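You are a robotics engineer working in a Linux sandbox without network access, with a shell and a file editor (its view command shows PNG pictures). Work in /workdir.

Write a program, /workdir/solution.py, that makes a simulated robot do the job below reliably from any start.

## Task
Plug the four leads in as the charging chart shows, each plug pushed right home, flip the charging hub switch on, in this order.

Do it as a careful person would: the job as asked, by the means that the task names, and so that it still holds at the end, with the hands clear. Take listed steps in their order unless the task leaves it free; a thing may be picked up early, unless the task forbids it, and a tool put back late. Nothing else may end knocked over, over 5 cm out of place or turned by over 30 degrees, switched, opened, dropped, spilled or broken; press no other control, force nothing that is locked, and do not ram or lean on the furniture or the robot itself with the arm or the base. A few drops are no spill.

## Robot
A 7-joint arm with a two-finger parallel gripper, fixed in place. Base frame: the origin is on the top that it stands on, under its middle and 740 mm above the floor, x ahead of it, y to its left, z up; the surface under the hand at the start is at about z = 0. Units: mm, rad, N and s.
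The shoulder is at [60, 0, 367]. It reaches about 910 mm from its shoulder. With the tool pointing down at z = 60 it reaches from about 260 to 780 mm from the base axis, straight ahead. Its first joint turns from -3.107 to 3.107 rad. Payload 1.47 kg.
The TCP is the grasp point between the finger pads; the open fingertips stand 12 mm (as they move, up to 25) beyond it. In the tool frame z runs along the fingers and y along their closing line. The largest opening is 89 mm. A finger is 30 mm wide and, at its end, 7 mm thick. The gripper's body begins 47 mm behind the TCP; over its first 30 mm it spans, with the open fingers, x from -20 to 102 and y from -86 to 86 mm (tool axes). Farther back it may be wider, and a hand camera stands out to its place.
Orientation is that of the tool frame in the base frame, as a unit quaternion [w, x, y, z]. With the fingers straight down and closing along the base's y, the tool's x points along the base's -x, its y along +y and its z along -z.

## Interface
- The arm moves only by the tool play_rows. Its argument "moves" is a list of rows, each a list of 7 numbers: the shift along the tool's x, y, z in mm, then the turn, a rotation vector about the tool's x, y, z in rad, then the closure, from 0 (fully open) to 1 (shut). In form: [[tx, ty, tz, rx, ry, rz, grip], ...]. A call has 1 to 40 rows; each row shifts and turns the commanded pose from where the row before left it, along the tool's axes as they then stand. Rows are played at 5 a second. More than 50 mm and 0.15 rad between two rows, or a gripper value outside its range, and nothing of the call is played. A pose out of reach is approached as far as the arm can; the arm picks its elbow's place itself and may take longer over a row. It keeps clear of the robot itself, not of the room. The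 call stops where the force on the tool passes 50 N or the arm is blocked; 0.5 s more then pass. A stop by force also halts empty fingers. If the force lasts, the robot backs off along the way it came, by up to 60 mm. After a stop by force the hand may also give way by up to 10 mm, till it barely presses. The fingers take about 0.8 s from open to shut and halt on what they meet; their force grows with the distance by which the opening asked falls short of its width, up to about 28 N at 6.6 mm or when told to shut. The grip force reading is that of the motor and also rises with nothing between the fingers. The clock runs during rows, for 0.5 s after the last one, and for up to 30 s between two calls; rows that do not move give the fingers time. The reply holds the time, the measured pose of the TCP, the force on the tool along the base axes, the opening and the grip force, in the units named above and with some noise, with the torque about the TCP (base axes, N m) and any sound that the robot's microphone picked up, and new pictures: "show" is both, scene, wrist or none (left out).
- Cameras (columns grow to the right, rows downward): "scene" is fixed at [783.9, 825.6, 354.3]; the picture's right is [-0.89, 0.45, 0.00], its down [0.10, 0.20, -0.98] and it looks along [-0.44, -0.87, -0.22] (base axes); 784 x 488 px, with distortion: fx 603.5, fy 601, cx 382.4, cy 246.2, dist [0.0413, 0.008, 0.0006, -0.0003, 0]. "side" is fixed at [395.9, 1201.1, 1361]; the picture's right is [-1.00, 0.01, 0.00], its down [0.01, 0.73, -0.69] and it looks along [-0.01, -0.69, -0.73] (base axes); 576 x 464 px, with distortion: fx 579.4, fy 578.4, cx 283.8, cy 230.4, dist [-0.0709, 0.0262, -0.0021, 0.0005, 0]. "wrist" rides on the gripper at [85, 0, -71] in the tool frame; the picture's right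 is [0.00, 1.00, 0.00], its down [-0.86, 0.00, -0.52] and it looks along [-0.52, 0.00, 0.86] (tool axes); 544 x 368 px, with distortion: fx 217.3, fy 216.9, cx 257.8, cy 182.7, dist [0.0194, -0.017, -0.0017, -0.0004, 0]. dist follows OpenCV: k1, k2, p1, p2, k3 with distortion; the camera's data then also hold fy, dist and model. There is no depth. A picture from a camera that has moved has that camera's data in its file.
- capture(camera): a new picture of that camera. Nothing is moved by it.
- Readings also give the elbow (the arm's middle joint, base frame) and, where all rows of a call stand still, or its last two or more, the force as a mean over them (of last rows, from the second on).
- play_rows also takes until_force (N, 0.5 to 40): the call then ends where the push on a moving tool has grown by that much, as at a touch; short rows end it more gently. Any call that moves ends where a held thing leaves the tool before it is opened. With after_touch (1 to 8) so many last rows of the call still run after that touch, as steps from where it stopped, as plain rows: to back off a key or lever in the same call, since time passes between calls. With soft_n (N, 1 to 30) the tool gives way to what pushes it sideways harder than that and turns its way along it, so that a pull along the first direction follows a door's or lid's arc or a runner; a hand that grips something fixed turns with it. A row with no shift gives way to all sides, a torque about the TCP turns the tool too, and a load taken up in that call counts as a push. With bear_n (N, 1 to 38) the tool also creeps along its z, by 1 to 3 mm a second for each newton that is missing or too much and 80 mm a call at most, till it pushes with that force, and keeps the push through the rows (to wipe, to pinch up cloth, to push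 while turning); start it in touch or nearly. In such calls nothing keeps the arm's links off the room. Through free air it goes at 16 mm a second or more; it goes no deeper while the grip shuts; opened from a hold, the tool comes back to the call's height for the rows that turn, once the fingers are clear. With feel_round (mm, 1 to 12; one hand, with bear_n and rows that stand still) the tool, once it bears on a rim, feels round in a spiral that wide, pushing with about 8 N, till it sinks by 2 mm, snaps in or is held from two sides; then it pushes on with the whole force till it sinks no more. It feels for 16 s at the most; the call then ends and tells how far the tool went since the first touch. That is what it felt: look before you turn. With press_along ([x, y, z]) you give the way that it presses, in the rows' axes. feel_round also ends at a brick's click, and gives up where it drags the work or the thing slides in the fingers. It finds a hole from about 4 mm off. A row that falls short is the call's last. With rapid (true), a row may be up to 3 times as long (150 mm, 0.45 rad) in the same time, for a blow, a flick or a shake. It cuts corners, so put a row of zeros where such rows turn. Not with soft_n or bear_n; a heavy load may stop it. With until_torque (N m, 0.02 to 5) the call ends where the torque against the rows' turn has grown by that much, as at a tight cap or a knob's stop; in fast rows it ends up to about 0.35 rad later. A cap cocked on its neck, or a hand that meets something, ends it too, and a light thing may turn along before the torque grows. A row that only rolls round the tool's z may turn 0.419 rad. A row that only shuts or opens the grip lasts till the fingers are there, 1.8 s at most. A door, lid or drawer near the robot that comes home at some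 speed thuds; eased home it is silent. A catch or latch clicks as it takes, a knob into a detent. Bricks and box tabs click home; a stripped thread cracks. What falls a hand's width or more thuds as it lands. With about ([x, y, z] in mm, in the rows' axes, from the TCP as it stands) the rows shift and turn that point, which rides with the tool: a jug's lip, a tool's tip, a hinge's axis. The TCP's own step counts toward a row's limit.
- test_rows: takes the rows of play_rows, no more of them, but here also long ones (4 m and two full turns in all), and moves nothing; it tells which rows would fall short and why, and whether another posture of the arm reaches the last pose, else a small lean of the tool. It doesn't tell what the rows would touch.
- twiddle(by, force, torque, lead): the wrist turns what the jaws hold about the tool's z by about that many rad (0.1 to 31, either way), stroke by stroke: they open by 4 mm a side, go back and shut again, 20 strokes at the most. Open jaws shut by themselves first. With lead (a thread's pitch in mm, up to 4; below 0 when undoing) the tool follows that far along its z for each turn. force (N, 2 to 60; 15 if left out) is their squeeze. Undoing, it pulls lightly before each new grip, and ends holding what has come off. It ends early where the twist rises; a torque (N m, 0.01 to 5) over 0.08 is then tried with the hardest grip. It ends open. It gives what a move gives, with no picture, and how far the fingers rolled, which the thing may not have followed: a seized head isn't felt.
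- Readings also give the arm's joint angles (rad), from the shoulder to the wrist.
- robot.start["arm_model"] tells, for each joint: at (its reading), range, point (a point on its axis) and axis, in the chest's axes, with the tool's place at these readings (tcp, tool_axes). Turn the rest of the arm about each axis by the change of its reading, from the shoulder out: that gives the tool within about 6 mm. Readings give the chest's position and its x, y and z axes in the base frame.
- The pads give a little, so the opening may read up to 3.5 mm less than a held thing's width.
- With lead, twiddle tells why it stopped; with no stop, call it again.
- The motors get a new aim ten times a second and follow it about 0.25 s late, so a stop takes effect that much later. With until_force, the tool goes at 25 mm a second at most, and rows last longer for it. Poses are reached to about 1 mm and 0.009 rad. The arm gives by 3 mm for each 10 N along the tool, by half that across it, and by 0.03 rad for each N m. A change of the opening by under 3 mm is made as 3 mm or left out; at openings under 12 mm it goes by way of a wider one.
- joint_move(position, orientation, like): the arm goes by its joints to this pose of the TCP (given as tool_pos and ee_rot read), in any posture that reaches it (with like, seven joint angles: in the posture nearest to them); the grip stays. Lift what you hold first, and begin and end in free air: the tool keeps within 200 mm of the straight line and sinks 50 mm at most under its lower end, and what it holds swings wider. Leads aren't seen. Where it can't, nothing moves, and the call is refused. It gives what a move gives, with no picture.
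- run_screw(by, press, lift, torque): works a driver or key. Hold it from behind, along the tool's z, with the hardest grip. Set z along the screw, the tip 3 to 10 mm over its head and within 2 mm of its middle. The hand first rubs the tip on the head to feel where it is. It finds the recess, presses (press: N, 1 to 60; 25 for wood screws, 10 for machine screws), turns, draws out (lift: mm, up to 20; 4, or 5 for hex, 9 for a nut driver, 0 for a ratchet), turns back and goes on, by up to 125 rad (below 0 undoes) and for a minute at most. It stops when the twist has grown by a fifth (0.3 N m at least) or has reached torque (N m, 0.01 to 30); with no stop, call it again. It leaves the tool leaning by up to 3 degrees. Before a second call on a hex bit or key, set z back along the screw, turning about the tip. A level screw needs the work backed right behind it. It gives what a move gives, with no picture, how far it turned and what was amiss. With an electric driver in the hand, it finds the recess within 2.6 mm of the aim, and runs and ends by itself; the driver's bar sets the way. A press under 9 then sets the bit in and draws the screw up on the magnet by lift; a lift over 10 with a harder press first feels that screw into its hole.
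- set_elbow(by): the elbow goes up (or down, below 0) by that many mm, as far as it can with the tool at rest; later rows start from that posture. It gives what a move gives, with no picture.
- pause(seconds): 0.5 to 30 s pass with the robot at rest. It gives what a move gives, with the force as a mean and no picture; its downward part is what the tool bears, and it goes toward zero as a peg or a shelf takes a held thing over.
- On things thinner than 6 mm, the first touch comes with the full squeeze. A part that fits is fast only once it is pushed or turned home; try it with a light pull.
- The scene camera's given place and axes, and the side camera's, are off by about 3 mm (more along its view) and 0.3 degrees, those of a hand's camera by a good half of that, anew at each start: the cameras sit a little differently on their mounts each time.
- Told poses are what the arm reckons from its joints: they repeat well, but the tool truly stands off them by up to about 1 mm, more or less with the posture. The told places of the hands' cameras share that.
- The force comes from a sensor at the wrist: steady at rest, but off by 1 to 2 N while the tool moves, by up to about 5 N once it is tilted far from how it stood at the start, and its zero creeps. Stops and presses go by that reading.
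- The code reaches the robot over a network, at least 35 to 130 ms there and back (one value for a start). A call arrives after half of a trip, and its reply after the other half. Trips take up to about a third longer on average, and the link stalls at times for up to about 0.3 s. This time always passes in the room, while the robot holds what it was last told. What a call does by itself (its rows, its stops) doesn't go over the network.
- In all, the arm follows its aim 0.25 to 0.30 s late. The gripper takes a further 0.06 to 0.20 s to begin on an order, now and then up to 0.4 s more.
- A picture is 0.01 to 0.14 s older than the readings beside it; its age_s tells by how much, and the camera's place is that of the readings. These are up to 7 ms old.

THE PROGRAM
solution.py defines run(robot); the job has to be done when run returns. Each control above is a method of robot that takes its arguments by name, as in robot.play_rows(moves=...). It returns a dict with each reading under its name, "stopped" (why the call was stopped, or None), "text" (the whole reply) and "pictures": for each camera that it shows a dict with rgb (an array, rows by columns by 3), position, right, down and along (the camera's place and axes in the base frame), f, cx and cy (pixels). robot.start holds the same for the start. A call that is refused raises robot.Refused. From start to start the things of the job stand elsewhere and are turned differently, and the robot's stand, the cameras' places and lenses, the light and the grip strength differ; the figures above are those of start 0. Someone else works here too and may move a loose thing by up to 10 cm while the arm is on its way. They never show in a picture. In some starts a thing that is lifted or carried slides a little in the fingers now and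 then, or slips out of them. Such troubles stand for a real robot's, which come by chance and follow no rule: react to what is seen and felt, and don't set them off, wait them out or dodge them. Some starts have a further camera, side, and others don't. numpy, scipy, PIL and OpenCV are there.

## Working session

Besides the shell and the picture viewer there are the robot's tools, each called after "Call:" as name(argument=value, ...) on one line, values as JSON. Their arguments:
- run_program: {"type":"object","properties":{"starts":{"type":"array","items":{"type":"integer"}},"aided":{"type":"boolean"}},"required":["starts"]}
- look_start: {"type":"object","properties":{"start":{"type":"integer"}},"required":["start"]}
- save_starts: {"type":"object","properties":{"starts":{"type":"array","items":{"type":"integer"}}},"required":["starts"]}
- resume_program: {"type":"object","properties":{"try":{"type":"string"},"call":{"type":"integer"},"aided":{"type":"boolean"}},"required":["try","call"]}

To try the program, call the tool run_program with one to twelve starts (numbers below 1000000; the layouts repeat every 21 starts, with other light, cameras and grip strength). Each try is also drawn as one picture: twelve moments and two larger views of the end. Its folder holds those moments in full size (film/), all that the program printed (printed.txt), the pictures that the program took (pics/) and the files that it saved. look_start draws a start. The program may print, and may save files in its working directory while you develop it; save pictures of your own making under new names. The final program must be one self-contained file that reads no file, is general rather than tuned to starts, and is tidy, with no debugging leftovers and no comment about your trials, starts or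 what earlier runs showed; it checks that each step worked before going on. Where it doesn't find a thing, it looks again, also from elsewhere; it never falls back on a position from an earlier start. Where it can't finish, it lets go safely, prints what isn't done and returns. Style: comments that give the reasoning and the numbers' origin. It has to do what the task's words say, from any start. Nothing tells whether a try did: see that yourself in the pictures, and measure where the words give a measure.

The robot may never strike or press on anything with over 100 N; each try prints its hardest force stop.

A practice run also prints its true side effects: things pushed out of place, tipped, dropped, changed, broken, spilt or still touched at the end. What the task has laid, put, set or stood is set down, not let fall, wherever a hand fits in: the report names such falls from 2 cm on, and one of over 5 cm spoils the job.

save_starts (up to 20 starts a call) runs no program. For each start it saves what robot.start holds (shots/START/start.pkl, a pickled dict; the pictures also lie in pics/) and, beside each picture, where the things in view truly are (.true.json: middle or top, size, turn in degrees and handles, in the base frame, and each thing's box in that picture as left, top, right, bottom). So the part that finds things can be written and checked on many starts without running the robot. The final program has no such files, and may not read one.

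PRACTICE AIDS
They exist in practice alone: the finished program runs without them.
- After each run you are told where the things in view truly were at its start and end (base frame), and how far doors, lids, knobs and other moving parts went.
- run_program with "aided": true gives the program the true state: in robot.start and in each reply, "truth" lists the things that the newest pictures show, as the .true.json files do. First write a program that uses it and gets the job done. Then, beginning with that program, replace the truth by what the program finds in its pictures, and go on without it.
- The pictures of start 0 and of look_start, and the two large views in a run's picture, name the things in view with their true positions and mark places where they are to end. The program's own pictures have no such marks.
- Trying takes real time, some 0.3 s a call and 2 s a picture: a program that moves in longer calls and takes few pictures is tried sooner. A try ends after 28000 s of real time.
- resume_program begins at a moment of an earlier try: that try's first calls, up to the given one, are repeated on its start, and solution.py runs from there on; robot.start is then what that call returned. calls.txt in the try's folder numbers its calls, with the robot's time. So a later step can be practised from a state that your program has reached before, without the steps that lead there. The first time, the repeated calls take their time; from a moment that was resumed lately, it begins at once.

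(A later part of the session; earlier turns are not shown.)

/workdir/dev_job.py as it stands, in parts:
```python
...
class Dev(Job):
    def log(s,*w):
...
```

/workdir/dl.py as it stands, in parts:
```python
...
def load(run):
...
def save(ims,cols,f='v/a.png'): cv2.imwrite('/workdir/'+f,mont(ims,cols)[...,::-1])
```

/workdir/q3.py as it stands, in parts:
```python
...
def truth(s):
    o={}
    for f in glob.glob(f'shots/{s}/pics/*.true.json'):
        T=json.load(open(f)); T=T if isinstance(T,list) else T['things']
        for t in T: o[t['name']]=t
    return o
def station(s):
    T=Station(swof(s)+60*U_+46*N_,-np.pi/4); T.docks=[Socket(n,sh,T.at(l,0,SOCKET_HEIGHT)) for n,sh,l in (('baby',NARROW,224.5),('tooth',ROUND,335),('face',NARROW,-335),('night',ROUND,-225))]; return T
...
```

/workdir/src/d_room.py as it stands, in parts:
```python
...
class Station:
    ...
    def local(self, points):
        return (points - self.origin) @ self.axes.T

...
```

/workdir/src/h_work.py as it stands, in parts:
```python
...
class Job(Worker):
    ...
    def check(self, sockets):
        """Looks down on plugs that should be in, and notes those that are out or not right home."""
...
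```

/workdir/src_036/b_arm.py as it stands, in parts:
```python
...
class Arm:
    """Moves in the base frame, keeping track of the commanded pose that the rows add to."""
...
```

```bash
cd /workdir; cat src/b_arm.py; grep -n "def stands_out" -A45 src/g_job.py
```

```text
# ---------------------------------------------------------------- the arm

FULL_OPENING = 89.0
FINGER_HALF = 15.0                          # a finger is 30 wide
CAMERA_AT = np.array([85.0, 0.0, -70.0])    # the hand camera's place in the tool frame
SWIVELS = (0.7, 0.4, 1.05)           # elbow swung this far to the right: clear of the shoulder's and wrist's dead points
FOLD = 2.85         # the robot swings its joints only into postures whose elbow is folded less than this
NEUTRAL = np.array([-1.3, 0.6, 1.4, 2.45, -1.0, 0.8, -1.5])     # such a posture, ahead of the base


def finger_reach(gap):
    """How far the fingertips stand beyond the TCP; felt on the table at five openings."""
    return np.interp(gap, [0, 27, 44, 70, 89], [25.6, 25.6, 24.3, 19.5, 13.0])


def hand_boxes(gap):
    """The hand as boxes in the tool frame, measured in side pictures; the fingertips come first."""
    tip, inner = finger_reach(gap), gap / 2
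    knuckle = 62 + 24 * gap / FULL_OPENING
    boxes = []
    for x, y, z in (((-15, 15), (inner, inner + 7), (tip - 14, tip)),
                    ((-16, 16), (inner, inner + 14), (tip - 45, tip - 14)),
                    ((-13, 13), (inner, (inner + knuckle) / 2 + 8), (tip - 58, tip - 42)),
                    ((-13, 13), (min(inner, 20), knuckle), (-65, tip - 58))):
        boxes += [(x, y, z), (x, (-y[1], -y[0]), z)]
    return boxes + [((-28, 28), (-52, 52), (-85, -44)), ((-39, 39), (-56, 56), (-150, -85)),
                    ((-59, -39), (-22, 22), (-117, -80)),       # a box on the body's front
                    ((72, 108), (-16, 16), (-96, -61)),         # the camera
                    ((39, 75), (-7, 7), (-125, -85)),           # its strut
                    ((-42, 42), (-42, 42), (-260, -150))]       # the wrist


class Kinematics:
    """The arm's joints as robot.start describes them."""

    def __init__(self, start):
        model, chest = start["arm_model"], np.array(start["chest position"])
        self.zero, self.limits = np.array(model["at"]), np.array(model["range"])
        self.points = np.array(model["point"]) + chest
        self.axes = np.array([unit(np.array(a)) for a in model["axis"]])
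        self.tcp, self.tool = np.array(model["tcp"]) + chest, np.array(model["tool_axes"]).T

    def forward(self, joints):
        """The tool's place and axes, and a point on each joint's axis."""
        rot, shift, points = np.eye(3), np.zeros(3), []
        for point, axis, angle in zip(self.points, self.axes, joints - self.zero):
            points.append(rot @ point + shift)
            step = turn(axis * angle)
            shift = shift + rot @ (point - step @ point)
            rot = rot @ step
        return rot @ self.tcp + shift, rot @ self.tool, np.array(points)

    @staticmethod
    def swivel(points):
        """How far the elbow is swung to the right about the line from shoulder to wrist."""
        line = unit(points[5] - points[1])
        up = unit(UP - line * line[2])
        elbow = points[3] - points[1]
        return np.arctan2(elbow @ np.cross(line, up), elbow @ up)

    def solve(self, place, axes, swivel, joints=NEUTRAL):
        """Joint angles for a pose, followed out from a known posture; None if it is too far."""
        def miss(joints, goal, goal_axes):
            p, r, points = self.forward(joints)
            return np.r_[p - goal, 200 * turn_between(goal_axes, r), 60 * (self.swivel(points) - swivel)]

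        first, first_axes, _ = self.forward(joints)
        spin = turn_between(first_axes, axes)
        for share in (0.33, 0.67, 1.0):
            goal = (first + share * (place - first), first_axes @ turn(share * spin))
            fit = least_squares(miss, joints, args=goal, max_nfev=15)
            joints = fit.x
        return joints if np.abs(fit.fun[:6]).max() < 1 else None

    def posture(self, place, axes, may_flip=True):
        """Joint angles for a pose with room to spare at every joint; None if there are none.

        Where the last joint's range ends, a wrist that is flipped over takes it to the range's middle,
        at the cost of 150 in reach. Failing that, the hand is turned the long way round."""
        spare = np.array([0.07] * 6 + [0.13])
        low, high = self.limits[:, 0] + spare, self.limits[:, 1] - spare
        for swivel in SWIVELS:
            joints = self.solve(place, axes, swivel)
            if joints is None:
                continue
            options = [joints, np.r_[joints[:6], wrap(joints[6])]]
            if may_flip and -4.0 < joints[6] < -2.8:
                flipped = joints * [1, 1, 1, 1, 1, -1, 1] + [0, 0, 0, 0, np.pi, 0, np.pi]
                options.insert(0, self.solve(place, axes, swivel, flipped))
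            for joints in options:
                if joints is not None and np.all((joints > low) & (joints < high)):
                    return joints
        return None

    def nudged(self, joints, place):
        """The posture nearest to the given one that has the TCP at about this place."""
        low, high = self.limits[:, 0] + 0.1, self.limits[:, 1] - 0.1
        high[3] = FOLD
        return least_squares(lambda trial: np.r_[self.forward(trial)[0] - place, 80 * (trial - joints)],
                             np.clip(joints, low, high), bounds=(low, high), max_nfev=12).x


class Arm:
    """Moves in the base frame, keeping track of the commanded pose that the rows add to."""

    def __init__(self, robot):
        self.robot = robot
        self.kinematics = Kinematics(robot.start)
        self.camera_shift = np.zeros(3)     # true less told place of the hand camera, tool frame
        self.opening = FULL_OPENING
        self.sounds = ""
        self.note(robot.start)
        self.aim, self.aim_axes = self.place, self.axes

    def note(self, reply):
        w, x, y, z = reply["ee_rot"]
        self.place = np.array(reply["tool_pos"], float)
        self.axes = Rotation.from_quat([x, y, z, w]).as_matrix()
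        self.force = np.array(reply["force"], float)
        self.gap = reply["finger_gap"]
        self.joints = np.array(reply["joint angles"], float)
        self.stopped = reply["stopped"]
        self.fell_short = "out of reach" in reply["text"]
        self.sounds += " ".join(line for line in reply["text"].splitlines() if line.startswith("heard"))

    def is_at(self, place, axes):
        return np.linalg.norm(self.place - place) < 8 and np.linalg.norm(turn_between(self.axes, axes)) < 0.04

    def heard(self, sound):
        return sound in self.sounds

    def rows(self, poses, step=40.0, spin=0.13, start=None):
        place, axes = start or (self.aim, self.aim_axes)
        closure = float(np.clip(1 - self.opening / FULL_OPENING, 0, 1))
        rows = []
        for goal, goal_axes in poses:
            shift, rotvec = goal - place, turn_between(axes, goal_axes)
            count = int(max(1, np.ceil(np.linalg.norm(shift) / step), np.ceil(np.linalg.norm(rotvec) / spin)))
            for k in range(count):
                now = axes @ turn(rotvec * k / count)
                rows.append([*map(float, now.T @ shift / count), *map(float, rotvec / count), closure])
            place, axes = goal, goal_axes
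        return rows

    def play(self, rows, **options):
        """Plays rows; False if the robot stopped early or fell short."""
        for first in range(0, len(rows), 40):
            part = rows[first:first + 40]
            self.note(self.robot.play_rows(moves=part, **options))
            for row in part:
                self.aim = self.aim + self.aim_axes @ row[:3]
                self.aim_axes = self.aim_axes @ turn(row[3:6])
            off, twist = self.place - self.aim, turn_between(self.aim_axes, self.axes)
            load = np.linalg.norm(self.force)
            # At full stretch the arm gives by 1.5 mm for each newton; farther off than that, it has lost the aim.
            lost = np.linalg.norm(off) > 4 + 1.6 * load or np.linalg.norm(twist) > 0.04 + 0.006 * load
            if self.stopped or self.fell_short or lost:
                self.aim, self.aim_axes = self.place, self.axes
                return False
            if load < 2.5:      # in free air the readings scatter round the robot's aim: follow them slowly
                self.aim, self.aim_axes = self.aim + 0.3 * off, self.aim_axes @ turn(0.3 * twist)
        return True

    def move(self, poses, step=40.0, spin=0.13, **options):
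        return self.play(self.rows(poses, step, spin), **options)

    def shift(self, by, step=40.0, **options):
        return self.move([(self.aim + by, self.aim_axes)], step, **options)

    def touch_down(self, depth):
        """Sinks till the table is felt, at 10 mm a second: a stop comes 0.3 s late, and near its base the arm is stiff."""
        self.shift(-depth * UP, step=2, until_force=2.5)

    def reaches(self, poses):
        """Whether the robot says that it can follow these poses from where it stands."""
        try:
            reply = self.robot.test_rows(moves=self.rows(poses, 400.0, 1.0))
        except self.robot.Refused:
            return False
        self.why = reply["text"]    #D
        return "every row is in reach" in reply["text"]

    def grip(self, opening):
        self.opening = opening
        self.play(self.rows([(self.aim, self.aim_axes)] * 3))

    def take_posture(self, place, axes, joints):
        x, y, z, w = map(float, Rotation.from_matrix(axes).as_quat())
        self.note(self.robot.joint_move(position=[*map(float, place)], orientation=[w, x, y, z],
                                        like=[*map(float, joints)]))
        self.aim, self.aim_axes = self.place, self.axes

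    def look(self):
        """A picture from the hand camera, with what the hand hides marked."""
        picture = self.robot.capture(camera="wrist")["pictures"]["wrist"]
        view = View(picture, self.axes @ self.camera_shift)
        for box in hand_boxes(self.gap)[:9]:
            corners = np.array(list(itertools.product(*box))) @ self.axes.T + self.place
            outline = cv2.convexHull(np.clip(view.pixel(corners), -3000, 3000).round().astype(np.int32))
            cv2.fillConvexPoly(view.free, outline, 0.0)
        view.tool = (self.place, self.axes)
        return view
283:    def stands_out(self, socket, view):
284-        """How far a socket's plug stands out from home in a picture, None if there is none; notes if it is askew."""
285-        seated = self.seated(socket)
286-        plug = seated.fitted([view])
287-        out, aside, _ = (seated.place - plug.place) @ seated.axes
288-        self.log("check", socket.name, out, aside, plug.misfit, np.degrees(wrap(plug.yaw - seated.yaw)))
289-        # One that has dropped to the table seems, from the camera's side, to stand out by more than its tip.
290-        turned = abs(wrap(plug.yaw - seated.yaw))
291-        if plug.misfit > 0.35 or abs(aside) > 4 or turned > 0.45 or out > socket.shape.tip + 1.5:
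292-            return None
293-        socket.askew = turned > 0.1     # a cable's own spring turns a plug by up to 0.07, and this is read to 0.02
294-        return out
```

```bash
cd /workdir; python3 - <<'E'
from PIL import Image
import json
names=['107','109','233','530','560','564']
ims=[Image.open(f'runs/036_start117/pics/{n}_wrist.png').convert('RGB') for n in names]
W,H=ims[0].size
o=Image.new('RGB',(W*3,H*2))
for i,m in enumerate(ims): o.paste(m,((i%3)*W,(i//3)*H))
o.save('v/a117.png')
for n in names:
    d=json.load(open(f'runs/036_start117/pics/{n}_wrist.json')); print(n,d.get('position'))
E
sed -n 215,620p runs/036_start117/calls.txt | awk '{print $1,$2,$4}' | grep -v test_rows | grep -v play_rows | tr '\n' ';'
```

```text
107 [643.6, 487.0, 101.2]
109 [622.3, 508.6, 109.4]
233 [631.6, 462.5, 219.3]
530 [594.3, 430.6, 110.0]
560 [441.0, 264.3, 200.4]
564 [638.3, 462.7, 199.5]
242 258.6 joint_move;243 259.9 joint_move;244 260.0 capture;245 262.9 joint_move;246 263.0 capture;249 264.6 capture;252 266.5 capture;253 268.2 joint_move;254 268.3 capture;263 279.6 capture;266 285.9 capture;280 299.5 joint_move;281 299.6 capture;282 302.5 joint_move;283 302.5 capture;286 304.2 capture;289 305.8 capture;290 307.3 joint_move;291 308.6 joint_move;292 308.7 capture;301 319.9 capture;304 332.4 capture;317 347.0 joint_move;318 348.2 joint_move;319 350.6 joint_move;320 350.7 capture;321 355.6 joint_move;322 355.7 capture;325 357.3 capture;328 359.1 capture;329 360.8 joint_move;330 360.9 capture;340 372.8 capture;343 385.4 capture;358 400.3 joint_move;359 400.4 capture;360 402.8 joint_move;361 402.8 capture;364 405.1 capture;365 408.1 joint_move;380 438.1 joint_move;381 438.1 capture;382 441.0 joint_move;383 441.0 capture;386 442.5 capture;389 444.2 capture;390 446.4 joint_move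;391 446.4 capture;404 464.8 capture;407 476.0 capture;423 493.6 joint_move;424 493.6 capture;425 496.8 joint_move;426 496.8 capture;429 498.5 capture;432 501.0 capture;433 503.4 joint_move;434 503.5 capture;443 514.8 capture;446 525.3 capture;461 539.7 joint_move;462 539.8 capture;463 546.0 joint_move;464 546.0 capture;467 547.6 capture;470 549.4 capture;471 551.8 joint_move;472 551.8 capture;481 562.9 capture;484 571.8 capture;512 598.0 joint_move;513 599.3 joint_move;514 599.4 capture;515 601.9 joint_move;516 604.2 joint_move;517 604.3 capture;518 606.3 joint_move;519 608.4 joint_move;520 610.5 joint_move;522 613.8 joint_move;524 616.2 joint_move;525 617.3 joint_move;526 617.4 capture;528 620.4 joint_move;529 621.7 joint_move;530 621.8 capture;542 633.4 capture;
```

View /workdir/v/a117.png

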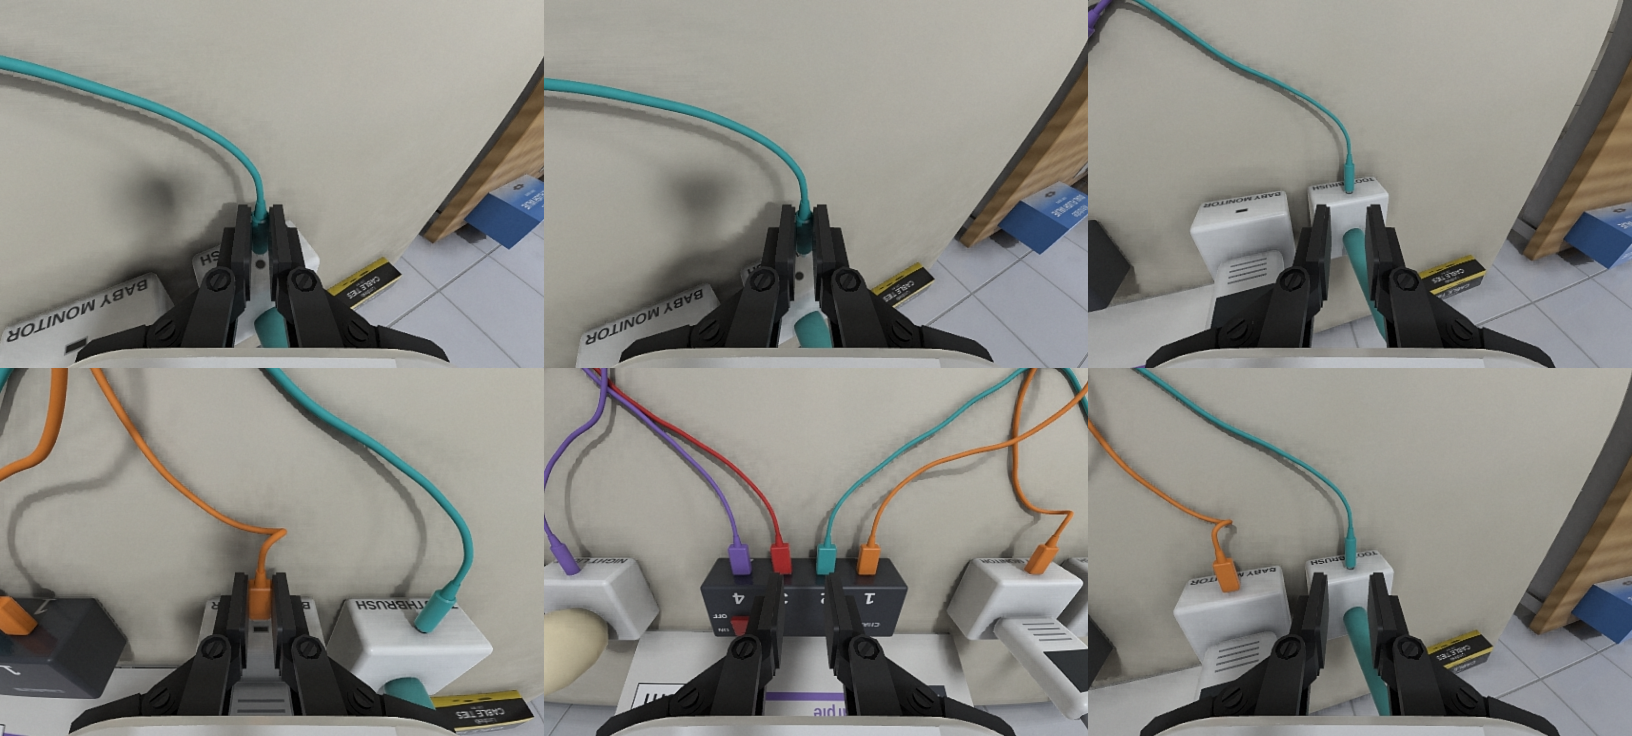

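```bash
cd /workdir; python3 - <<'E'
from PIL import Image
import json,glob,numpy as np,cv2
def crop(f,P,r=36,z=7):
    d=json.load(open(f.replace('.png','.json')))
    p=np.array(P)-np.array(d['position'])
    x,y,zz=p@d['right'],p@d['down'],p@d['along']
    if zz<30: return None
    u,v=d['cx']+d['f']*x/zz if 'f' in d else d['cx']+d['fx']*x/zz, d['cy']+d.get('fy',d.get('f'))*y/zz
    im=Image.open(f).convert('RGB')
    return im.crop((int(u-r),int(v-r),int(u+r),int(v+r))).resize((2*r*z,2*r*z),Image.BICUBIC)
ims=[crop(f'runs/036_start117/pics/{n}_wrist.png',[757,424,23]) for n in ('233','530','564')]
fs=sorted(glob.glob('runs/036_start131/pics/*_wrist.png'))
for f in fs[-8:]:
    print(f,json.load(open(f.replace('.png','.json')))['position'])
o=Image.new('RGB',(504*3,504))
for i,m in enumerate(ims): o.paste(m,(i*504,0))
o.save('v/a117z.png')
E
```

```text
runs/036_start131/pics/529_wrist.png [323.2, 297.9, 144.9]
runs/036_start131/pics/538_wrist.png [324.7, 297.9, 133.6]
runs/036_start131/pics/542_wrist.png [356.9, 265.6, 110.7]
runs/036_start131/pics/558_wrist.png [408.8, 298.8, 199.9]
runs/036_start131/pics/561_wrist.png [606.4, 496.8, 200.0]
runs/036_start131/pics/573_wrist.png [210.8, 100.8, 200.2]
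runs/036_start131/pics/577_wrist.png [380.3, 242.1, 181.1]
runs/036_start131/pics/587_wrist.png [379.6, 241.7, 180.3]
```

View /workdir/v/a117z.png

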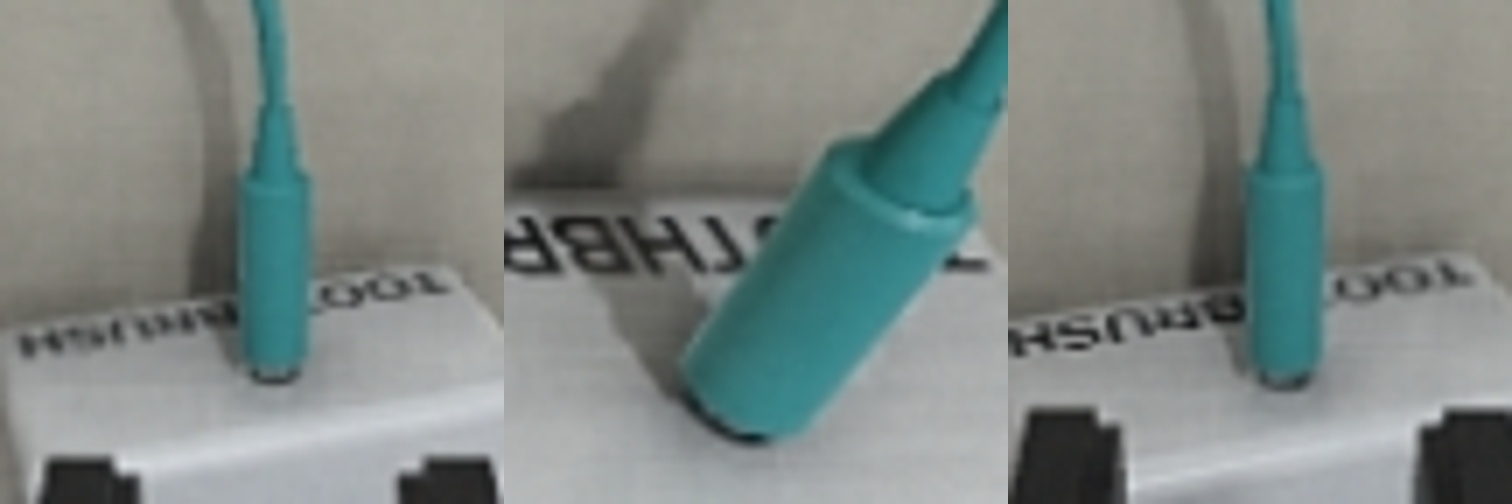

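```bash
cd /workdir; cat build.sh; cat dev_job.py; cat x11.py; cat src/i_run.py; sed -n 1,282p src/g_job.py
```

```text
#!/bin/sh
# dev build: sh build.sh dev_job.py ; final: sh build.sh
cd /workdir
if [ -n "$1" ]; then cat src/*.py dev_rec.py "$@" > solution.py; else cat src/*.py | grep -vE '^ *self\.log\(|#D$' > solution.py; fi
python3 -m py_compile solution.py
NAMES=['orange','teal','red','purple']
COL=[.85*np.exp(1j*np.radians(25)),.67*np.exp(1j*np.radians(-173.6)),1.05*np.exp(1j*np.radians(-.6)),.51*np.exp(1j*np.radians(-107))]
def tplug(t):
    sh={'wide':WIDE,'narrow':NARROW,'round':ROUND}[t['name'].split()[1]]; yaw=np.radians(t['yaw']+90)
    return Plug(NAMES.index(t['name'].split()[0]),sh,np.array(t['centre'],float)+({'wide':15.5,'narrow':17,'round':15}[sh.name]-15)*heading(yaw),yaw)
class Dev(Job):
    def log(s,*w):
        r=s.arm.robot; o=[]
        for x in w:
            if isinstance(x,Plug):
                t=r.truth.get(f'{NAMES[x.colour]} {x.shape.name} plug'); 
                x=f"<{NAMES[x.colour]} {x.shape.name} {s.station.local(x.middle)[:2].round()} yaw {np.degrees(wrap(x.yaw)):.0f} mis {x.misfit:.2f}"+(f" roll {np.degrees(x.roll):.0f} dip {np.degrees(x.dip):.0f} up {x.middle[2]-x.shape.rest(x.roll,x.dip):.1f}" if x.roll or x.dip else '')+(f" | err {((x.place-tplug(t).place)@x.axes).round(1)} tilt {t['tilt']} z {t['foot_top_z']}>" if t else '>')
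            elif isinstance(x,np.ndarray): x=str(x.astype(float).round(2 if np.abs(np.nan_to_num(x)).max()<4 else 1).tolist()).replace(",","")
            elif isinstance(x,float): x=round(float(x),2)
            elif isinstance(x,str) and x.startswith('Traceback') and 'Trouble: ' in x.splitlines()[-1]: x=x.splitlines()[-1].split('Trouble: ')[1]
            elif isinstance(x,str) and x.startswith('stopped'): x='STOP '+x[15:40]
            o.append(str(x))
        with open('dev.txt','a') as f: f.write(f"{r.n:4d} {r.last['time_s']:6.1f} "+' '.join(o)+'\n')
    def look(s):
        import sys; f=sys._getframe(1)
        while f.f_code.co_name.startswith('look') or f.f_code.co_name[0]=='<': f=f.f_back
        n=f.f_code.co_name; tag=dict(examine='top',measure='side',pick_up='hover',check_hold='lifted',find_chart='chart',find_hub='hub',find_docks='docks',underpass='cross',rocker_shown='switch',run='end').get(n,n)
        r=s.arm.robot; r.tag=tag; r.extra=dict(shift=s.arm.camera_shift,held=(lambda h:h and (h.colour,h.shape.name,h.place,h.axes))(getattr(s,'held',None)))
        v=Job.look(s); s.log('pic',r.k-1,tag)
        if tag in('lifted','ready'):
            h=s.held; t=r.truth.get(f'{NAMES[h.colour]} {h.shape.name} plug')
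            if t: A=s.arm.axes@h.axes; s.log('true',(np.array(t['centre'])-h.front(s.arm))@A+[{'wide':15.5,'narrow':17,'round':15}[h.shape.name],0,0],90-t['tilt'],'UPSIDE' if not h.shape.round and heading(np.radians(t['yaw']+90))@A[:,0]<0 else '')
        return v
ATTEMPTS=40
def run(robot):
    r=Rec(robot); j=Dev(r); a=j.arm; ok=None; np.random.seed(1)
    try:
        j.learn_station(); st=j.station
        if 'charging hub switch' in r.truth:
            sw=np.array(r.truth['charging hub switch']['centre'],float); sw[2]=0; T=Station(sw+60*U_+46*N_,-np.pi/4)
            j.log('station',np.degrees(st.yaw),*[T.local(s.place) for s in st.sockets[::3]+st.docks],[d.shape.name for d in st.docks])
        for s,n in zip(st.sockets,'port1 port2 port3 port4 baby tooth face night'.split()): s.name=n
        ok=j.plug_all() and j.switch_on(); j.withdraw(); j.look_at_row(0,120,390,-.3)
        print(ok,[s.name for s in st.sockets if not s.home],sum(s.failures for s in st.sockets))
    except Exception:
        import traceback; j.log(traceback.format_exc()); print('CRASH')
_f=Job.finish
def finish(s,socket,snapped=False):      # dev: turn each plug askew after its snap
    if snapped:
        a=s.arm; R=turn([0,0,0.2*(-1)**int(np.random.rand()*2)]); c=socket.place
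        a.move([(c+R@(a.aim-c),R@a.aim_axes)],step=2,spin=.03,until_force=12); s.log('skewed',a.force,a.stopped,a.sounds)
    return _f(s,socket,snapped)
Job.finish=finish
_q=Job.square_up
def square_up(s,so): s.log('square',so.name); _q(s,so)
Job.square_up=square_up


def run(robot):
    job, switched = Job(robot), False
    try:
        job.learn_station()
        switched = job.plug_all() and job.switch_on()       # the hub stays off unless every plug is home
    except (*MISHAPS, robot.Refused) as trouble:
        print(f"Stopped: {trouble}.")
    job.withdraw()
    if not switched:
        sockets = job.station.sockets if job.station else []
        missing = [f"the plug of {socket.name}" for socket in sockets if not socket.home] if sockets else ["all plugs"]
        print("Not done: " + ", ".join(missing + ["the hub's switch"]) + ".")


# ---------------------------------------------------------------- getting about and looking

class Worker:
    """The arm with what it knows of the table: moves clear of things and takes pictures."""

    def __init__(self, robot):
        self.arm = Arm(robot)
        self.first_view = View(robot.start["pictures"]["wrist"])
        self.arm.camera_shift = camera_shift(self.first_view, self.arm)
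        self.white = table_colour(self.first_view)
        self.station = None
        self.colours = []
        self.touches = [0.0]    # heights at which the table was felt; it is told to be at about 0

    @property
    def table(self):
        return float(np.median(self.touches))

    def look(self):
        view = self.arm.look()
        if self.colours:
            paint(view, self.white, self.colours)
        return view

    def clearance(self, poses, gap=None, held=None):
        if self.station is None:    # nothing on the table is taller than the chart, 265
            return min(place[2] for place, _ in poses) - 290
        return self.station.clearance(poses, self.arm.gap if gap is None else gap, held)

    def swing_is_clear(self, first, last):
        """Whether the hand stays clear while the joints go evenly from one posture to the other."""
        count = int(3 + np.abs(last - first).max() / 0.12)
        poses = [self.arm.kinematics.forward(joints)[:2] for joints in np.linspace(first, last, count)]
        places = np.array([place for place, _ in poses])
        lower = places[[0, -1], 2].min()
        # The robot refuses a swing that sinks by 50 or strays by 200.
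        return (places[:, 2].min() > max(min(lower - 12, 130), lower - 45)
                and np.linalg.norm(places - np.linspace(places[0], places[-1], count), axis=1).max() < 180
                and self.clearance(poses) > min(25.0, self.clearance([poses[0], poses[-1]]) - 4))

    def stops(self, first, last, splits):
        """Postures that lead from the first to the last by clear swings; None if there are none."""
        if self.swing_is_clear(first, last):
            return [last]
        kinematics = self.arm.kinematics
        halfway = (kinematics.forward(first)[0] + kinematics.forward(last)[0]) / 2
        outward = -self.station.inward if self.station else np.zeros(3)
        clear_of_foot = max(0.0, 300 - np.linalg.norm(halfway[:2])) * unit(halfway * [1, 1, 0])
        for up, out in ((40, 30), (130, 70), (200, 130), (260, 30)) if splits else ():
            middle = kinematics.nudged((first + last) / 2, halfway + up * UP + out * outward + clear_of_foot)
            if self.clearance([kinematics.forward(middle)[:2]]) > 15:
                before = self.stops(first, middle, splits - 1)
                after = before and self.stops(middle, last, splits - 1)
                if after:
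                    return before + after
        return None

    def off_foot(self, place):
        """The way along the row that leads away from the robot's foot."""
        return self.station.left * np.sign(self.station.left @ place)

    def rise(self, height):
        """Lifts the hand; near the robot's foot it also moves off, or the elbow would have to fold too far."""
        near = max(0.0, 340 - np.linalg.norm(self.arm.aim[:2]))
        self.arm.shift(height * UP + (1.2 * near * self.off_foot(self.arm.aim) if self.station else 0))

    def travel(self, place, axes, may_flip=True):
        """Goes to a pose by the joints, so that the arm arrives in a known posture."""
        arm = self.arm
        goal = arm.kinematics.posture(place, axes, may_flip)
        if goal is None or self.clearance([(place, axes)]) < 4:
            raise Trouble("out of reach")
        last = goal if goal[3] < FOLD else arm.kinematics.nudged(goal, place + 30 * UP)     # rows do the rest
        for rise in (0, 80, 110):
            if rise:
                self.rise(np.clip(450 - arm.place[2], 0, rise))
            stops = next(filter(None, (self.stops(arm.joints, last, splits) for splits in (1, 2, 3))), [])
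            self.log("travel", rise, len(stops))
            with contextlib.suppress(arm.robot.Refused):    # then nothing has moved, and rows may still get there
                for joints in stops:
                    arm.take_posture(*((place, axes) if joints is goal else arm.kinematics.forward(joints)[:2]), joints)
                    if arm.stopped:
                        self.log("travel stopped", arm.stopped)
                        break
            line = [(place, axes)]
            if (stops and not arm.is_at(place, axes) and not arm.stopped
                    and self.clearance(along_path((arm.aim, arm.aim_axes), line)) > 6 and arm.reaches(line)):
                arm.move(line)
            if arm.is_at(place, axes):
                return
            self.log("not there", goal, round(self.clearance(along_path((arm.aim, arm.aim_axes), line))), getattr(arm, "why", "")[:200])
        raise Trouble("no clear way for the arm")

    def rolls(self, place, angles):
        """Rolls about the plugs' way that ease the reach: the wrist comes nearer at far places, goes off at near ones."""
        return np.sign(self.station.left @ place) * np.sign(np.linalg.norm(place[:2]) - 450) * np.array(angles)

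    def look_from(self, camera, turns):
        """A picture with the camera at a place, in the first of the hand's turns that the arm can take."""
        for axes in turns:
            try:
                self.travel(camera - axes @ CAMERA_AT, axes)
            except Trouble:
                continue
            return self.look()
        return None

    def look_at_row(self, left, out, up, lean):
        """A picture toward the row from a place in its axes."""
        camera = self.station.at(left, out, up)
        turns = [tool_frame(self.station.yaw, lean, roll) for roll in self.rolls(camera, (0, 0.3, 0.6))]
        return self.look_from(camera, turns)

    # ---- learning the station

    def find_hub(self):
        """Looks down from several places till the hub shows, then measures its ports from the front."""
        stands = [None] + [(np.array([x, y, 450.0]), yaw) for x, y in ((360, 100), (360, -120), (480, 0), (360, 300))
                           for yaw in (-0.8, 0.3)]
        for stand in stands:
            self.station = None
            view = self.look_from(stand[0], [tool_frame(stand[1], -0.2)]) if stand else self.look()
            self.station = spot_hub(view) if view else None
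            if self.station is None:
                continue
            for left, out, up in ((0, 165, 115), (50, 150, 100), (-50, 150, 130)):
                view = self.look_at_row(left, out, up, 0.5)
                measured = measure_hub(view, self.station) if view else None
                if measured:
                    self.station = measured
                    return
        raise Trouble("the hub was not found")

    def find_chart(self):
        """The chart leans behind the hub; its rows give the leads' colours and the docks' names."""
        for left, out, up in ((20, 15, 330), (-60, 25, 350), (100, 25, 350), (20, 70, 400),
                              (-140, 50, 380), (190, 50, 380)):
            view = self.look_at_row(left, out, up, 0.55)
            rows = read_chart(view, self.white) if view else None
            if rows:
                self.colours = [colour for colour, _ in rows]
                return [name for _, name in rows]
        raise Trouble("the chart could not be read")

    def find_docks(self, names):
        """Looks along the row on both sides of the hub till every name of the chart is found on a dock."""
        seen = []
        for left, out, up in ((260, 180, 130), (-260, 155, 135), (190, 200, 150), (-190, 180, 150),
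                              (330, 160, 110), (-320, 150, 110)):
            view = self.look_at_row(left, out, up, 0.5 if left > 0 else 0.33)
            seen += spot_docks(view, self.station) if view else []
            scores = np.array([[likeness(name, dock.label) for name in names] for dock in seen]).reshape(-1, len(names))
            scores = np.where(scores == scores.max(1, keepdims=True), scores, 0)
            if len(seen) and scores.max(0).min() > 0.6:     # a wrong name matches by 0.5 at most, the right one by 0.8
                docks = [seen[k] for k in scores.argmax(0)]
                if min(np.linalg.norm(a.place - b.place) for a, b in itertools.combinations(docks, 2)) > 50:
                    return docks
        raise Trouble("not all docks were found")

    def learn_station(self):
        self.find_hub()
        docks = self.find_docks(self.find_chart())
        hub = self.station
        # All sockets are level: where the docks' rays pass that height, the row's long line is found.
        level = hub.origin[2] + SOCKET_HEIGHT
        places = [d.seen_from + (d.place - d.seen_from) * (level - d.seen_from[2]) / (d.place[2] - d.seen_from[2])
                  for d in docks]
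        lefts, outs, _ = hub.local(np.array(places + [hub.origin])).T
        station = self.station = Station(hub.origin * [1, 1, 0], hub.yaw + np.arctan(np.polyfit(lefts, outs, 1)[0]))
        station.ports = [Socket(f"hub port {k + 1}", WIDE, station.at(left, 0, SOCKET_HEIGHT))
                         for k, left in enumerate(PORTS_AT)]
        station.docks = docks
        for row, (port, dock) in enumerate(zip(station.ports, docks)):
            ray = dock.place - dock.seen_from
            dock.place = dock.seen_from + ray * station.local(dock.seen_from)[1] / (ray @ station.inward)
            dock.place[2] = SOCKET_HEIGHT
            dock.name = f"the dock of chart row {row + 1}"
            port.colour = dock.colour = row

    # ---- finding the plugs

    def seated(self, socket):
        return Plug(socket.colour, socket.shape, socket.place - BODY / 2 * self.station.inward, self.station.yaw)

    def loose_plugs(self, view, colour):
        """The lead's plugs that are not in yet, as far as the picture shows them: {socket: plug}."""
        sockets = [s for s in self.station.sockets if s.colour == colour]

        def usable(points):
            left, out, _ = np.moveaxis(self.station.local(points), -1, 0)
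            off_docks = np.min([np.abs(left - self.station.local(dock.place)[0]) for dock in self.station.docks], 0)
            ok = (out > 2) | ((out > -50) & (np.abs(left) > HUB_HALF) & (off_docks > 42))     # or in a gap of the row
            for socket in sockets:
                if socket.filled:
                    shown = view.on_plane(view.pixel(self.seated(socket).middle), points[0, 0], UP)
                    ok &= np.linalg.norm(points - shown, axis=-1) > 20
            return ok

        def cost(plugs):
            found = [plug for plug in plugs if plug]
            if len(found) == 2 and np.linalg.norm(found[0].middle - found[1].middle) < 11:
                return np.inf
            return sum(plug.misfit if plug else 0.4 for plug in plugs)

        wanted = [s for s in sockets if not s.filled]
        fits = [[plug.fitted([view]) for plug in spot_plugs(view, colour, s.shape, self.table, usable)] for s in wanted]
        options = [[plug for plug in plugs if usable(plug.middle[None, None])] + [None] for plugs in fits]
        return {s: plug for s, plug in zip(wanted, min(itertools.product(*options), key=cost)) if plug}

    def survey(self, enough):
        """The loose plugs, {socket: (plug, view)}, each as it was seen best; looks on till enough of them are sure."""
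        found, sure = {}, set()
        wanted = [s for s in self.station.sockets if not s.filled]
        for left, out in ((0, 120), (0, 300), (230, 130), (-230, 120), (120, 60), (-120, 60)):
            view = self.look_at_row(left, out, 390, -0.3)
            for colour in {s.colour for s in wanted if s not in sure} if view else ():
                for socket, plug in self.loose_plugs(view, colour).items():
                    if socket not in found or plug.misfit < found[socket][0].misfit - 0.03:
                        found[socket] = plug, view
            sure = {socket for socket, (plug, _) in found.items() if plug.misfit < 0.18 and plug.shown > SHOWN}
            if enough(sure) or len(sure) == len(wanted):
                break
        return found

    def look_down_on(self, point, yaw):
        """A close picture from straight above a point, if possible with the hand turned to yaw."""
        ways = [yaw, *(self.station.yaw + np.array([0, -1.3, -2.2, 1.2])), yaw_of(point)]
        for height, lean, way in itertools.product((190, 270, 350), (-0.3, -0.05, 0.3), ways):
            view = self.look_from(np.r_[point[:2], height], [tool_frame(way, lean)])
            if view:
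                return view
        raise Trouble("no place to look from")

    def examine(self, socket, plug):
        """Finds a plug again from close above; someone may have moved it since it was seen."""
        for aside in (0, 0, 70, -70):       # from the side, the camera sees under a cable that arches over the plug
            view = self.look_down_on(plug.at(-BODY - 5) + aside * heading(plug.yaw + np.pi / 2), plug.yaw)
            fits = filter(None, (self.loose_plugs(view, socket.colour).get(socket), plug.fitted([view])))
            seen = min((fit for fit in fits if fit.shown > SHOWN), default=None,
                       key=lambda fit: fit.misfit + 0.1 * (np.linalg.norm(fit.middle - plug.middle) > 30))
            self.log("top", seen)
            if seen and np.linalg.norm(seen.middle - plug.middle) < 30:
                return self.measure(seen, view), view
            plug = seen or plug
        raise Trouble("the plug is not where it was seen")

    def measure(self, plug, view):
        """The plug's pose with its dip, from two more pictures to either side: a bent cable may lift its rear."""
        arm, views = self.arm, [view]
        place, axes = view.tool
        for side in (1, -1):
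            for aside in (95, 60):
                pose = [(place + side * aside * heading(plug.yaw + np.pi / 2), axes)]
                if self.clearance(along_path((arm.aim, arm.aim_axes), pose)) > 8 and arm.reaches(pose):
                    arm.move(pose)
                    views.append(self.look())
                    break
        tilted = plug.fitted(views, (0, 1, 2, 3, 5))
        self.log("stereo", tilted)
        if len(views) > 1 and tilted.misfit < 0.2 and abs(tilted.dip) > 0.06:   # a level plug reads 0.04 at most
            return tilted.resting(self.table, tilted.dip).fitted([view])
        return plug

    def underpass(self, plug, view, overview, length):
        """The last spot within that length where a plug's cable runs under a lead to the hub's other side; else None.

        Carried off over such a lead, the plug would hook its cable round it, and the two would pull each other taut."""
        sides = {dock.colour: self.station.local(dock.place)[0] > 0 for dock in self.station.docks}
        others = {s.colour for s in self.station.sockets if s.filled and sides[s.colour] != sides[plug.colour]}
        close, seen_at = view, np.inf
        for spot, other in itertools.product(follow_cable([view, overview], plug, self.table, length)[::-1], others):
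            if (patch_at(spot.view, other, spot.point, 6) > 0.5).sum() > 25:
                if spot.view is view:
                    close = view
                elif seen_at - spot.run > 60:       # only a close picture tells which is on top
                    close, seen_at = self.look_down_on(spot.point, spot.yaw), spot.run
                if runs_under(close, spot.point, plug.colour, other):
                    return spot._replace(view=close)
        return None
```

```bash
cd /workdir; cat dev_rec.py; cat > x12.py <<'E'
_np=Job.next_plug
class Done(BaseException): pass
def next_plug(s,last):
    t=[q for q in s.station.sockets if q.name=='tooth'][0]
    if t.filled and t.home:
        s.check([t]); tr=s.arm.robot.truth.get('teal round plug'); s.log('END',t.pushes,t.jams,tr and s.station.local(np.array(tr['centre'],float))-s.station.local(t.place))
        raise Done()
    for q in s.station.sockets:
        if q.colour!=t.colour: q.failures=50
    return _np(s,last)
Job.next_plug=next_plug
_run=run
def run(robot):
    try: _run(robot)
    except Done: print('done')
_pl=Arm.play
def play(s,rows,**o):
    r=_pl(s,rows,**o)
    if not r and np.linalg.norm(s.force)>8: open('dev.txt','a').write(f'     lost {s.stopped} short {s.fell_short} {s.robot.last["text"][-260:]!r}\n')
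    return r
Arm.play=play
E
sh build.sh dev_job.py x12.py
```

```text
# ======== development only ========
import pickle
class Rec:
    def __init__(s,robot):
        s._r=robot; s.start=robot.start; s.Refused=robot.Refused; s.log=[]; s.tag=''; s.last=robot.start; s.truth={}; s.n=0; s.k=0; s.extra=None
        s._t(robot.start)
    def _t(s,rep):
        for t in rep.get('truth') or []: s.truth[t['name']]=t
    def __getattr__(s,name):
        f=getattr(s._r,name)
        def g(**k):
            s.n+=1
            rep=f(**k); s._t(rep)
            if 'tool_pos' in rep: s.last=rep
            if rep.get('stopped') and not k.get('until_force') or ' 50 N' in str(rep.get('stopped')): open('dev.txt','a').write(f"{s.n:4d} {s.last['time_s']:6.1f} HARD {name} {rep['stopped'][:110]}\n")
            if name=='capture':
                pic=dict(rep['pictures'][k['camera']]); pic['rgb']=cv2.imencode('.png',np.asarray(pic['rgb']),[cv2.IMWRITE_PNG_COMPRESSION,1])[1]
                e=dict(tag=s.tag,n=s.n,cam=k['camera'],pic=pic,p=s.last['tool_pos'],q=s.last['ee_rot'],gap=s.last['finger_gap'],truth=rep.get('truth'),t=s.last['time_s'],extra=s.extra); s.k+=1
                with open('log.pkl','ab') as fh: pickle.dump(e,fh)
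            return rep
        return g
U_=np.array([.70711,.70711,0]);N_=np.array([-.70711,.70711,0])
```

Call:
run_program(starts=[117,138,159,131], aided=true)

```text
start 117: the program ran to its end; ended at 129 s after 123 calls; force stops 0; side effects: none; picture: runs/037_start117/film.png
truly, at the start (base frame, mm): teal lead middle [585.0, 421.0, 2.0]; teal wide plug middle [505.0, 318.0, 5.0], turned 152.0 degrees; teal round plug middle [543.0, 297.0, 6.0], turned 152.0 degrees; orange lead middle [277.0, 222.0, 2.0]; orange wide plug middle [348.0, 331.0, 5.0], turned -43.0 degrees; orange narrow plug middle [380.0, 300.0, 5.0], turned -43.0 degrees; purple lead middle [512.0, 516.0, 2.0]; purple wide plug middle [426.0, 418.0, 5.0], turned 148.0 degrees; purple round plug middle [463.0, 395.0, 6.0], turned 148.0 degrees; red lead middle [299.0, 115.0, 2.0]; red wide plug middle [385.0, 213.0, 5.0], turned -51.0 degrees; red narrow plug middle [412.0, 179.0, 5.0], turned -51.0 degrees; charging hub switch middle [522.0, 100.0, 56.0], turned to -0.0 degrees (shut 0.0, open 20.0)
truly, at the end (base frame, mm): teal lead middle [577.0, 378.0, 17.0]; teal wide plug middle [535.0, 201.0, 30.0], turned -136.0 degrees; teal round plug middle [757.0, 423.0, 30.0], turned -134.0 degrees; orange lead middle [277.0, 222.0, 2.0]; orange wide plug middle [348.0, 331.0, 5.0], turned -43.0 degrees; orange narrow plug middle [380.0, 300.0, 5.0], turned -43.0 degrees; purple lead middle [522.0, 519.0, 2.0]; purple wide plug middle [426.0, 418.0, 5.0], turned 148.0 degrees; purple round plug middle [528.0, 383.0, 6.0], turned 167.0 degrees; red lead middle [299.0, 115.0, 2.0]; red wide plug middle [385.0, 213.0, 5.0], turned -51.0 degrees; red narrow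 plug middle [412.0, 179.0, 5.0], turned -51.0 degrees; charging hub switch middle [522.0, 100.0, 56.0], turned to -0.0 degrees (shut 0.0, open 20.0); charging chart middle [679.0, 17.0, 133.0], turned -136.0 degrees; cable tie box middle [1097.0, 374.0, 20.0], turned -130.0 degrees
truly, parts that move: charging hub switch turns from 0 (shut) to 20 (open) degrees: -0 at the start, -0 to -0 on the way, -0 at the end
done

start 138: the program ran to its end; ended at 161 s after 149 calls; force stops 0; side effects: none; picture: runs/037_start138/film.png
truly, at the start (base frame, mm): teal lead middle [585.0, 421.0, 2.0]; teal wide plug middle [505.0, 318.0, 5.0], turned 152.0 degrees; teal round plug middle [543.0, 297.0, 6.0], turned 152.0 degrees; orange lead middle [277.0, 222.0, 2.0]; orange wide plug middle [348.0, 331.0, 5.0], turned -43.0 degrees; orange narrow plug middle [380.0, 300.0, 5.0], turned -43.0 degrees; purple lead middle [512.0, 516.0, 2.0]; purple wide plug middle [426.0, 418.0, 5.0], turned 148.0 degrees; purple round plug middle [463.0, 395.0, 6.0], turned 148.0 degrees; red lead middle [299.0, 115.0, 2.0]; red wide plug middle [385.0, 213.0, 5.0], turned -51.0 degrees; red narrow plug middle [412.0, 179.0, 5.0], turned -51.0 degrees; charging hub switch middle [522.0, 100.0, 56.0], turned to -0.0 degrees (shut 0.0, open 20.0); charging chart middle [679.0, 17.0, 133.0], turned -136.0 degrees
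truly, at the end (base frame, mm): teal lead middle [580.0, 381.0, 13.0]; teal wide plug middle [535.0, 202.0, 30.0], turned -139.0 degrees; teal round plug middle [757.0, 423.0, 29.0], turned -133.0 degrees; orange lead middle [277.0, 222.0, 2.0]; orange wide plug middle [348.0, 331.0, 5.0], turned -43.0 degrees; orange narrow plug middle [380.0, 300.0, 5.0], turned -43.0 degrees; purple lead middle [525.0, 519.0, 2.0]; purple wide plug middle [426.0, 419.0, 5.0], turned 148.0 degrees; purple round plug middle [538.0, 381.0, 6.0], turned 169.0 degrees; red lead middle [299.0, 115.0, 2.0]; red wide plug middle [385.0, 213.0, 5.0], turned -51.0 degrees; red narrow plug middle [412.0, 179.0, 5.0], turned -51.0 degrees; charging hub switch middle [522.0, 100.0, 56.0], turned to -0.0 degrees (shut 0.0, open 20.0); charging chart middle [679.0, 17.0, 133.0], turned -136.0 degrees; cable tie box middle [1097.0, 374.0, 20.0], turned -130.0 degrees
truly, parts that move: charging hub switch turns from 0 (shut) to 20 (open) degrees: -0 at the start, -0 to -0 on the way, -0 at the end
done

start 159: the program ran to its end; ended at 168 s after 150 calls; force stops 0; side effects: none; picture: runs/037_start159/film.png
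truly, at the start (base frame, mm): teal lead middle [585.0, 421.0, 2.0]; teal wide plug middle [505.0, 318.0, 5.0], turned 152.0 degrees; teal round plug middle [543.0, 297.0, 6.0], turned 152.0 degrees; orange lead middle [277.0, 222.0, 2.0]; orange wide plug middle [348.0, 331.0, 5.0], turned -43.0 degrees; orange narrow plug middle [380.0, 300.0, 5.0], turned -43.0 degrees; purple lead middle [512.0, 516.0, 2.0]; purple wide plug middle [426.0, 418.0, 5.0], turned 148.0 degrees; purple round plug middle [463.0, 395.0, 6.0], turned 148.0 degrees; red lead middle [299.0, 115.0, 2.0]; red wide plug middle [385.0, 213.0, 5.0], turned -51.0 degrees; red narrow plug middle [412.0, 179.0, 5.0], turned -51.0 degrees; charging hub switch middle [522.0, 100.0, 56.0], turned to -0.0 degrees (shut 0.0, open 20.0); charging chart middle [679.0, 17.0, 133.0], turned -136.0 degrees
truly, at the end (base frame, mm): teal lead middle [578.0, 379.0, 16.0]; teal wide plug middle [535.0, 201.0, 30.0], turned -135.0 degrees; teal round plug middle [757.0, 424.0, 30.0], turned -135.0 degrees; orange lead middle [277.0, 222.0, 2.0]; orange wide plug middle [348.0, 331.0, 5.0], turned -43.0 degrees; orange narrow plug middle [380.0, 300.0, 5.0], turned -43.0 degrees; purple lead middle [523.0, 518.0, 2.0]; purple wide plug middle [411.0, 429.0, 5.0], turned 136.0 degrees; purple round plug middle [531.0, 380.0, 6.0], turned 166.0 degrees; red lead middle [299.0, 115.0, 2.0]; red wide plug middle [385.0, 213.0, 5.0], turned -51.0 degrees; red narrow plug middle [412.0, 179.0, 5.0], turned -51.0 degrees; charging hub switch middle [522.0, 100.0, 56.0], turned to -0.0 degrees (shut 0.0, open 20.0); charging chart middle [679.0, 17.0, 133.0], turned -136.0 degrees; cable tie box middle [1097.0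, 374.0, 20.0], turned -130.0 degrees
truly, parts that move: charging hub switch turns from 0 (shut) to 20 (open) degrees: -0 at the start, -0 to -0 on the way, -0 at the end
done

start 131: the program ran to its end; ended at 120 s after 107 calls; force stops 0; side effects: none; picture: runs/037_start131/film.png
truly, at the start (base frame, mm): teal lead middle [535.0, 504.0, 2.0]; teal wide plug middle [489.0, 385.0, 5.0], turned 165.0 degrees; teal round plug middle [530.0, 372.0, 6.0], turned 169.0 degrees; orange lead middle [335.0, 253.0, 7.0]; orange wide plug middle [449.0, 320.0, 5.0], turned -82.0 degrees; orange narrow plug middle [454.0, 276.0, 5.0], turned -82.0 degrees; purple lead middle [457.0, 523.0, 2.0]; purple wide plug middle [365.0, 429.0, 5.0], turned 135.0 degrees; purple round plug middle [396.0, 410.0, 6.0], turned 148.0 degrees; red lead middle [277.0, 182.0, 2.0]; red wide plug middle [357.0, 285.0, 5.0], turned -47.0 degrees; red narrow plug middle [386.0, 252.0, 5.0], turned -47.0 degrees; charging hub switch middle [487.0, 136.0, 56.0], turned to -0.0 degrees (shut 0.0, open 20.0)
truly, at the end (base frame, mm): teal lead middle [540.0, 413.0, 17.0]; teal wide plug middle [500.0, 236.0, 30.0], turned -136.0 degrees; teal round plug middle [721.0, 459.0, 31.0], turned -135.0 degrees; orange lead middle [335.0, 253.0, 7.0]; orange wide plug middle [449.0, 320.0, 5.0], turned -82.0 degrees; orange narrow plug middle [454.0, 276.0, 5.0], turned -82.0 degrees; purple lead middle [515.0, 541.0, 2.0]; purple wide plug middle [496.0, 420.0, 5.0], turned 172.0 degrees; purple round plug middle [508.0, 408.0, 5.0], turned 172.0 degrees; red lead middle [277.0, 182.0, 2.0]; red wide plug middle [357.0, 285.0, 5.0], turned -47.0 degrees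; red narrow plug middle [386.0, 252.0, 5.0], turned -47.0 degrees; charging hub switch middle [487.0, 136.0, 56.0], turned to -0.0 degrees (shut 0.0, open 20.0); cable tie box middle [1062.0, 409.0, 20.0], turned -130.0 degrees; charging chart middle [723.0, 130.0, 133.0], turned -136.0 degrees
truly, parts that move: charging hub switch turns from 0 (shut) to 20 (open) degrees: -0 at the start, -0 to -0 on the way, -0 at the end
done
```

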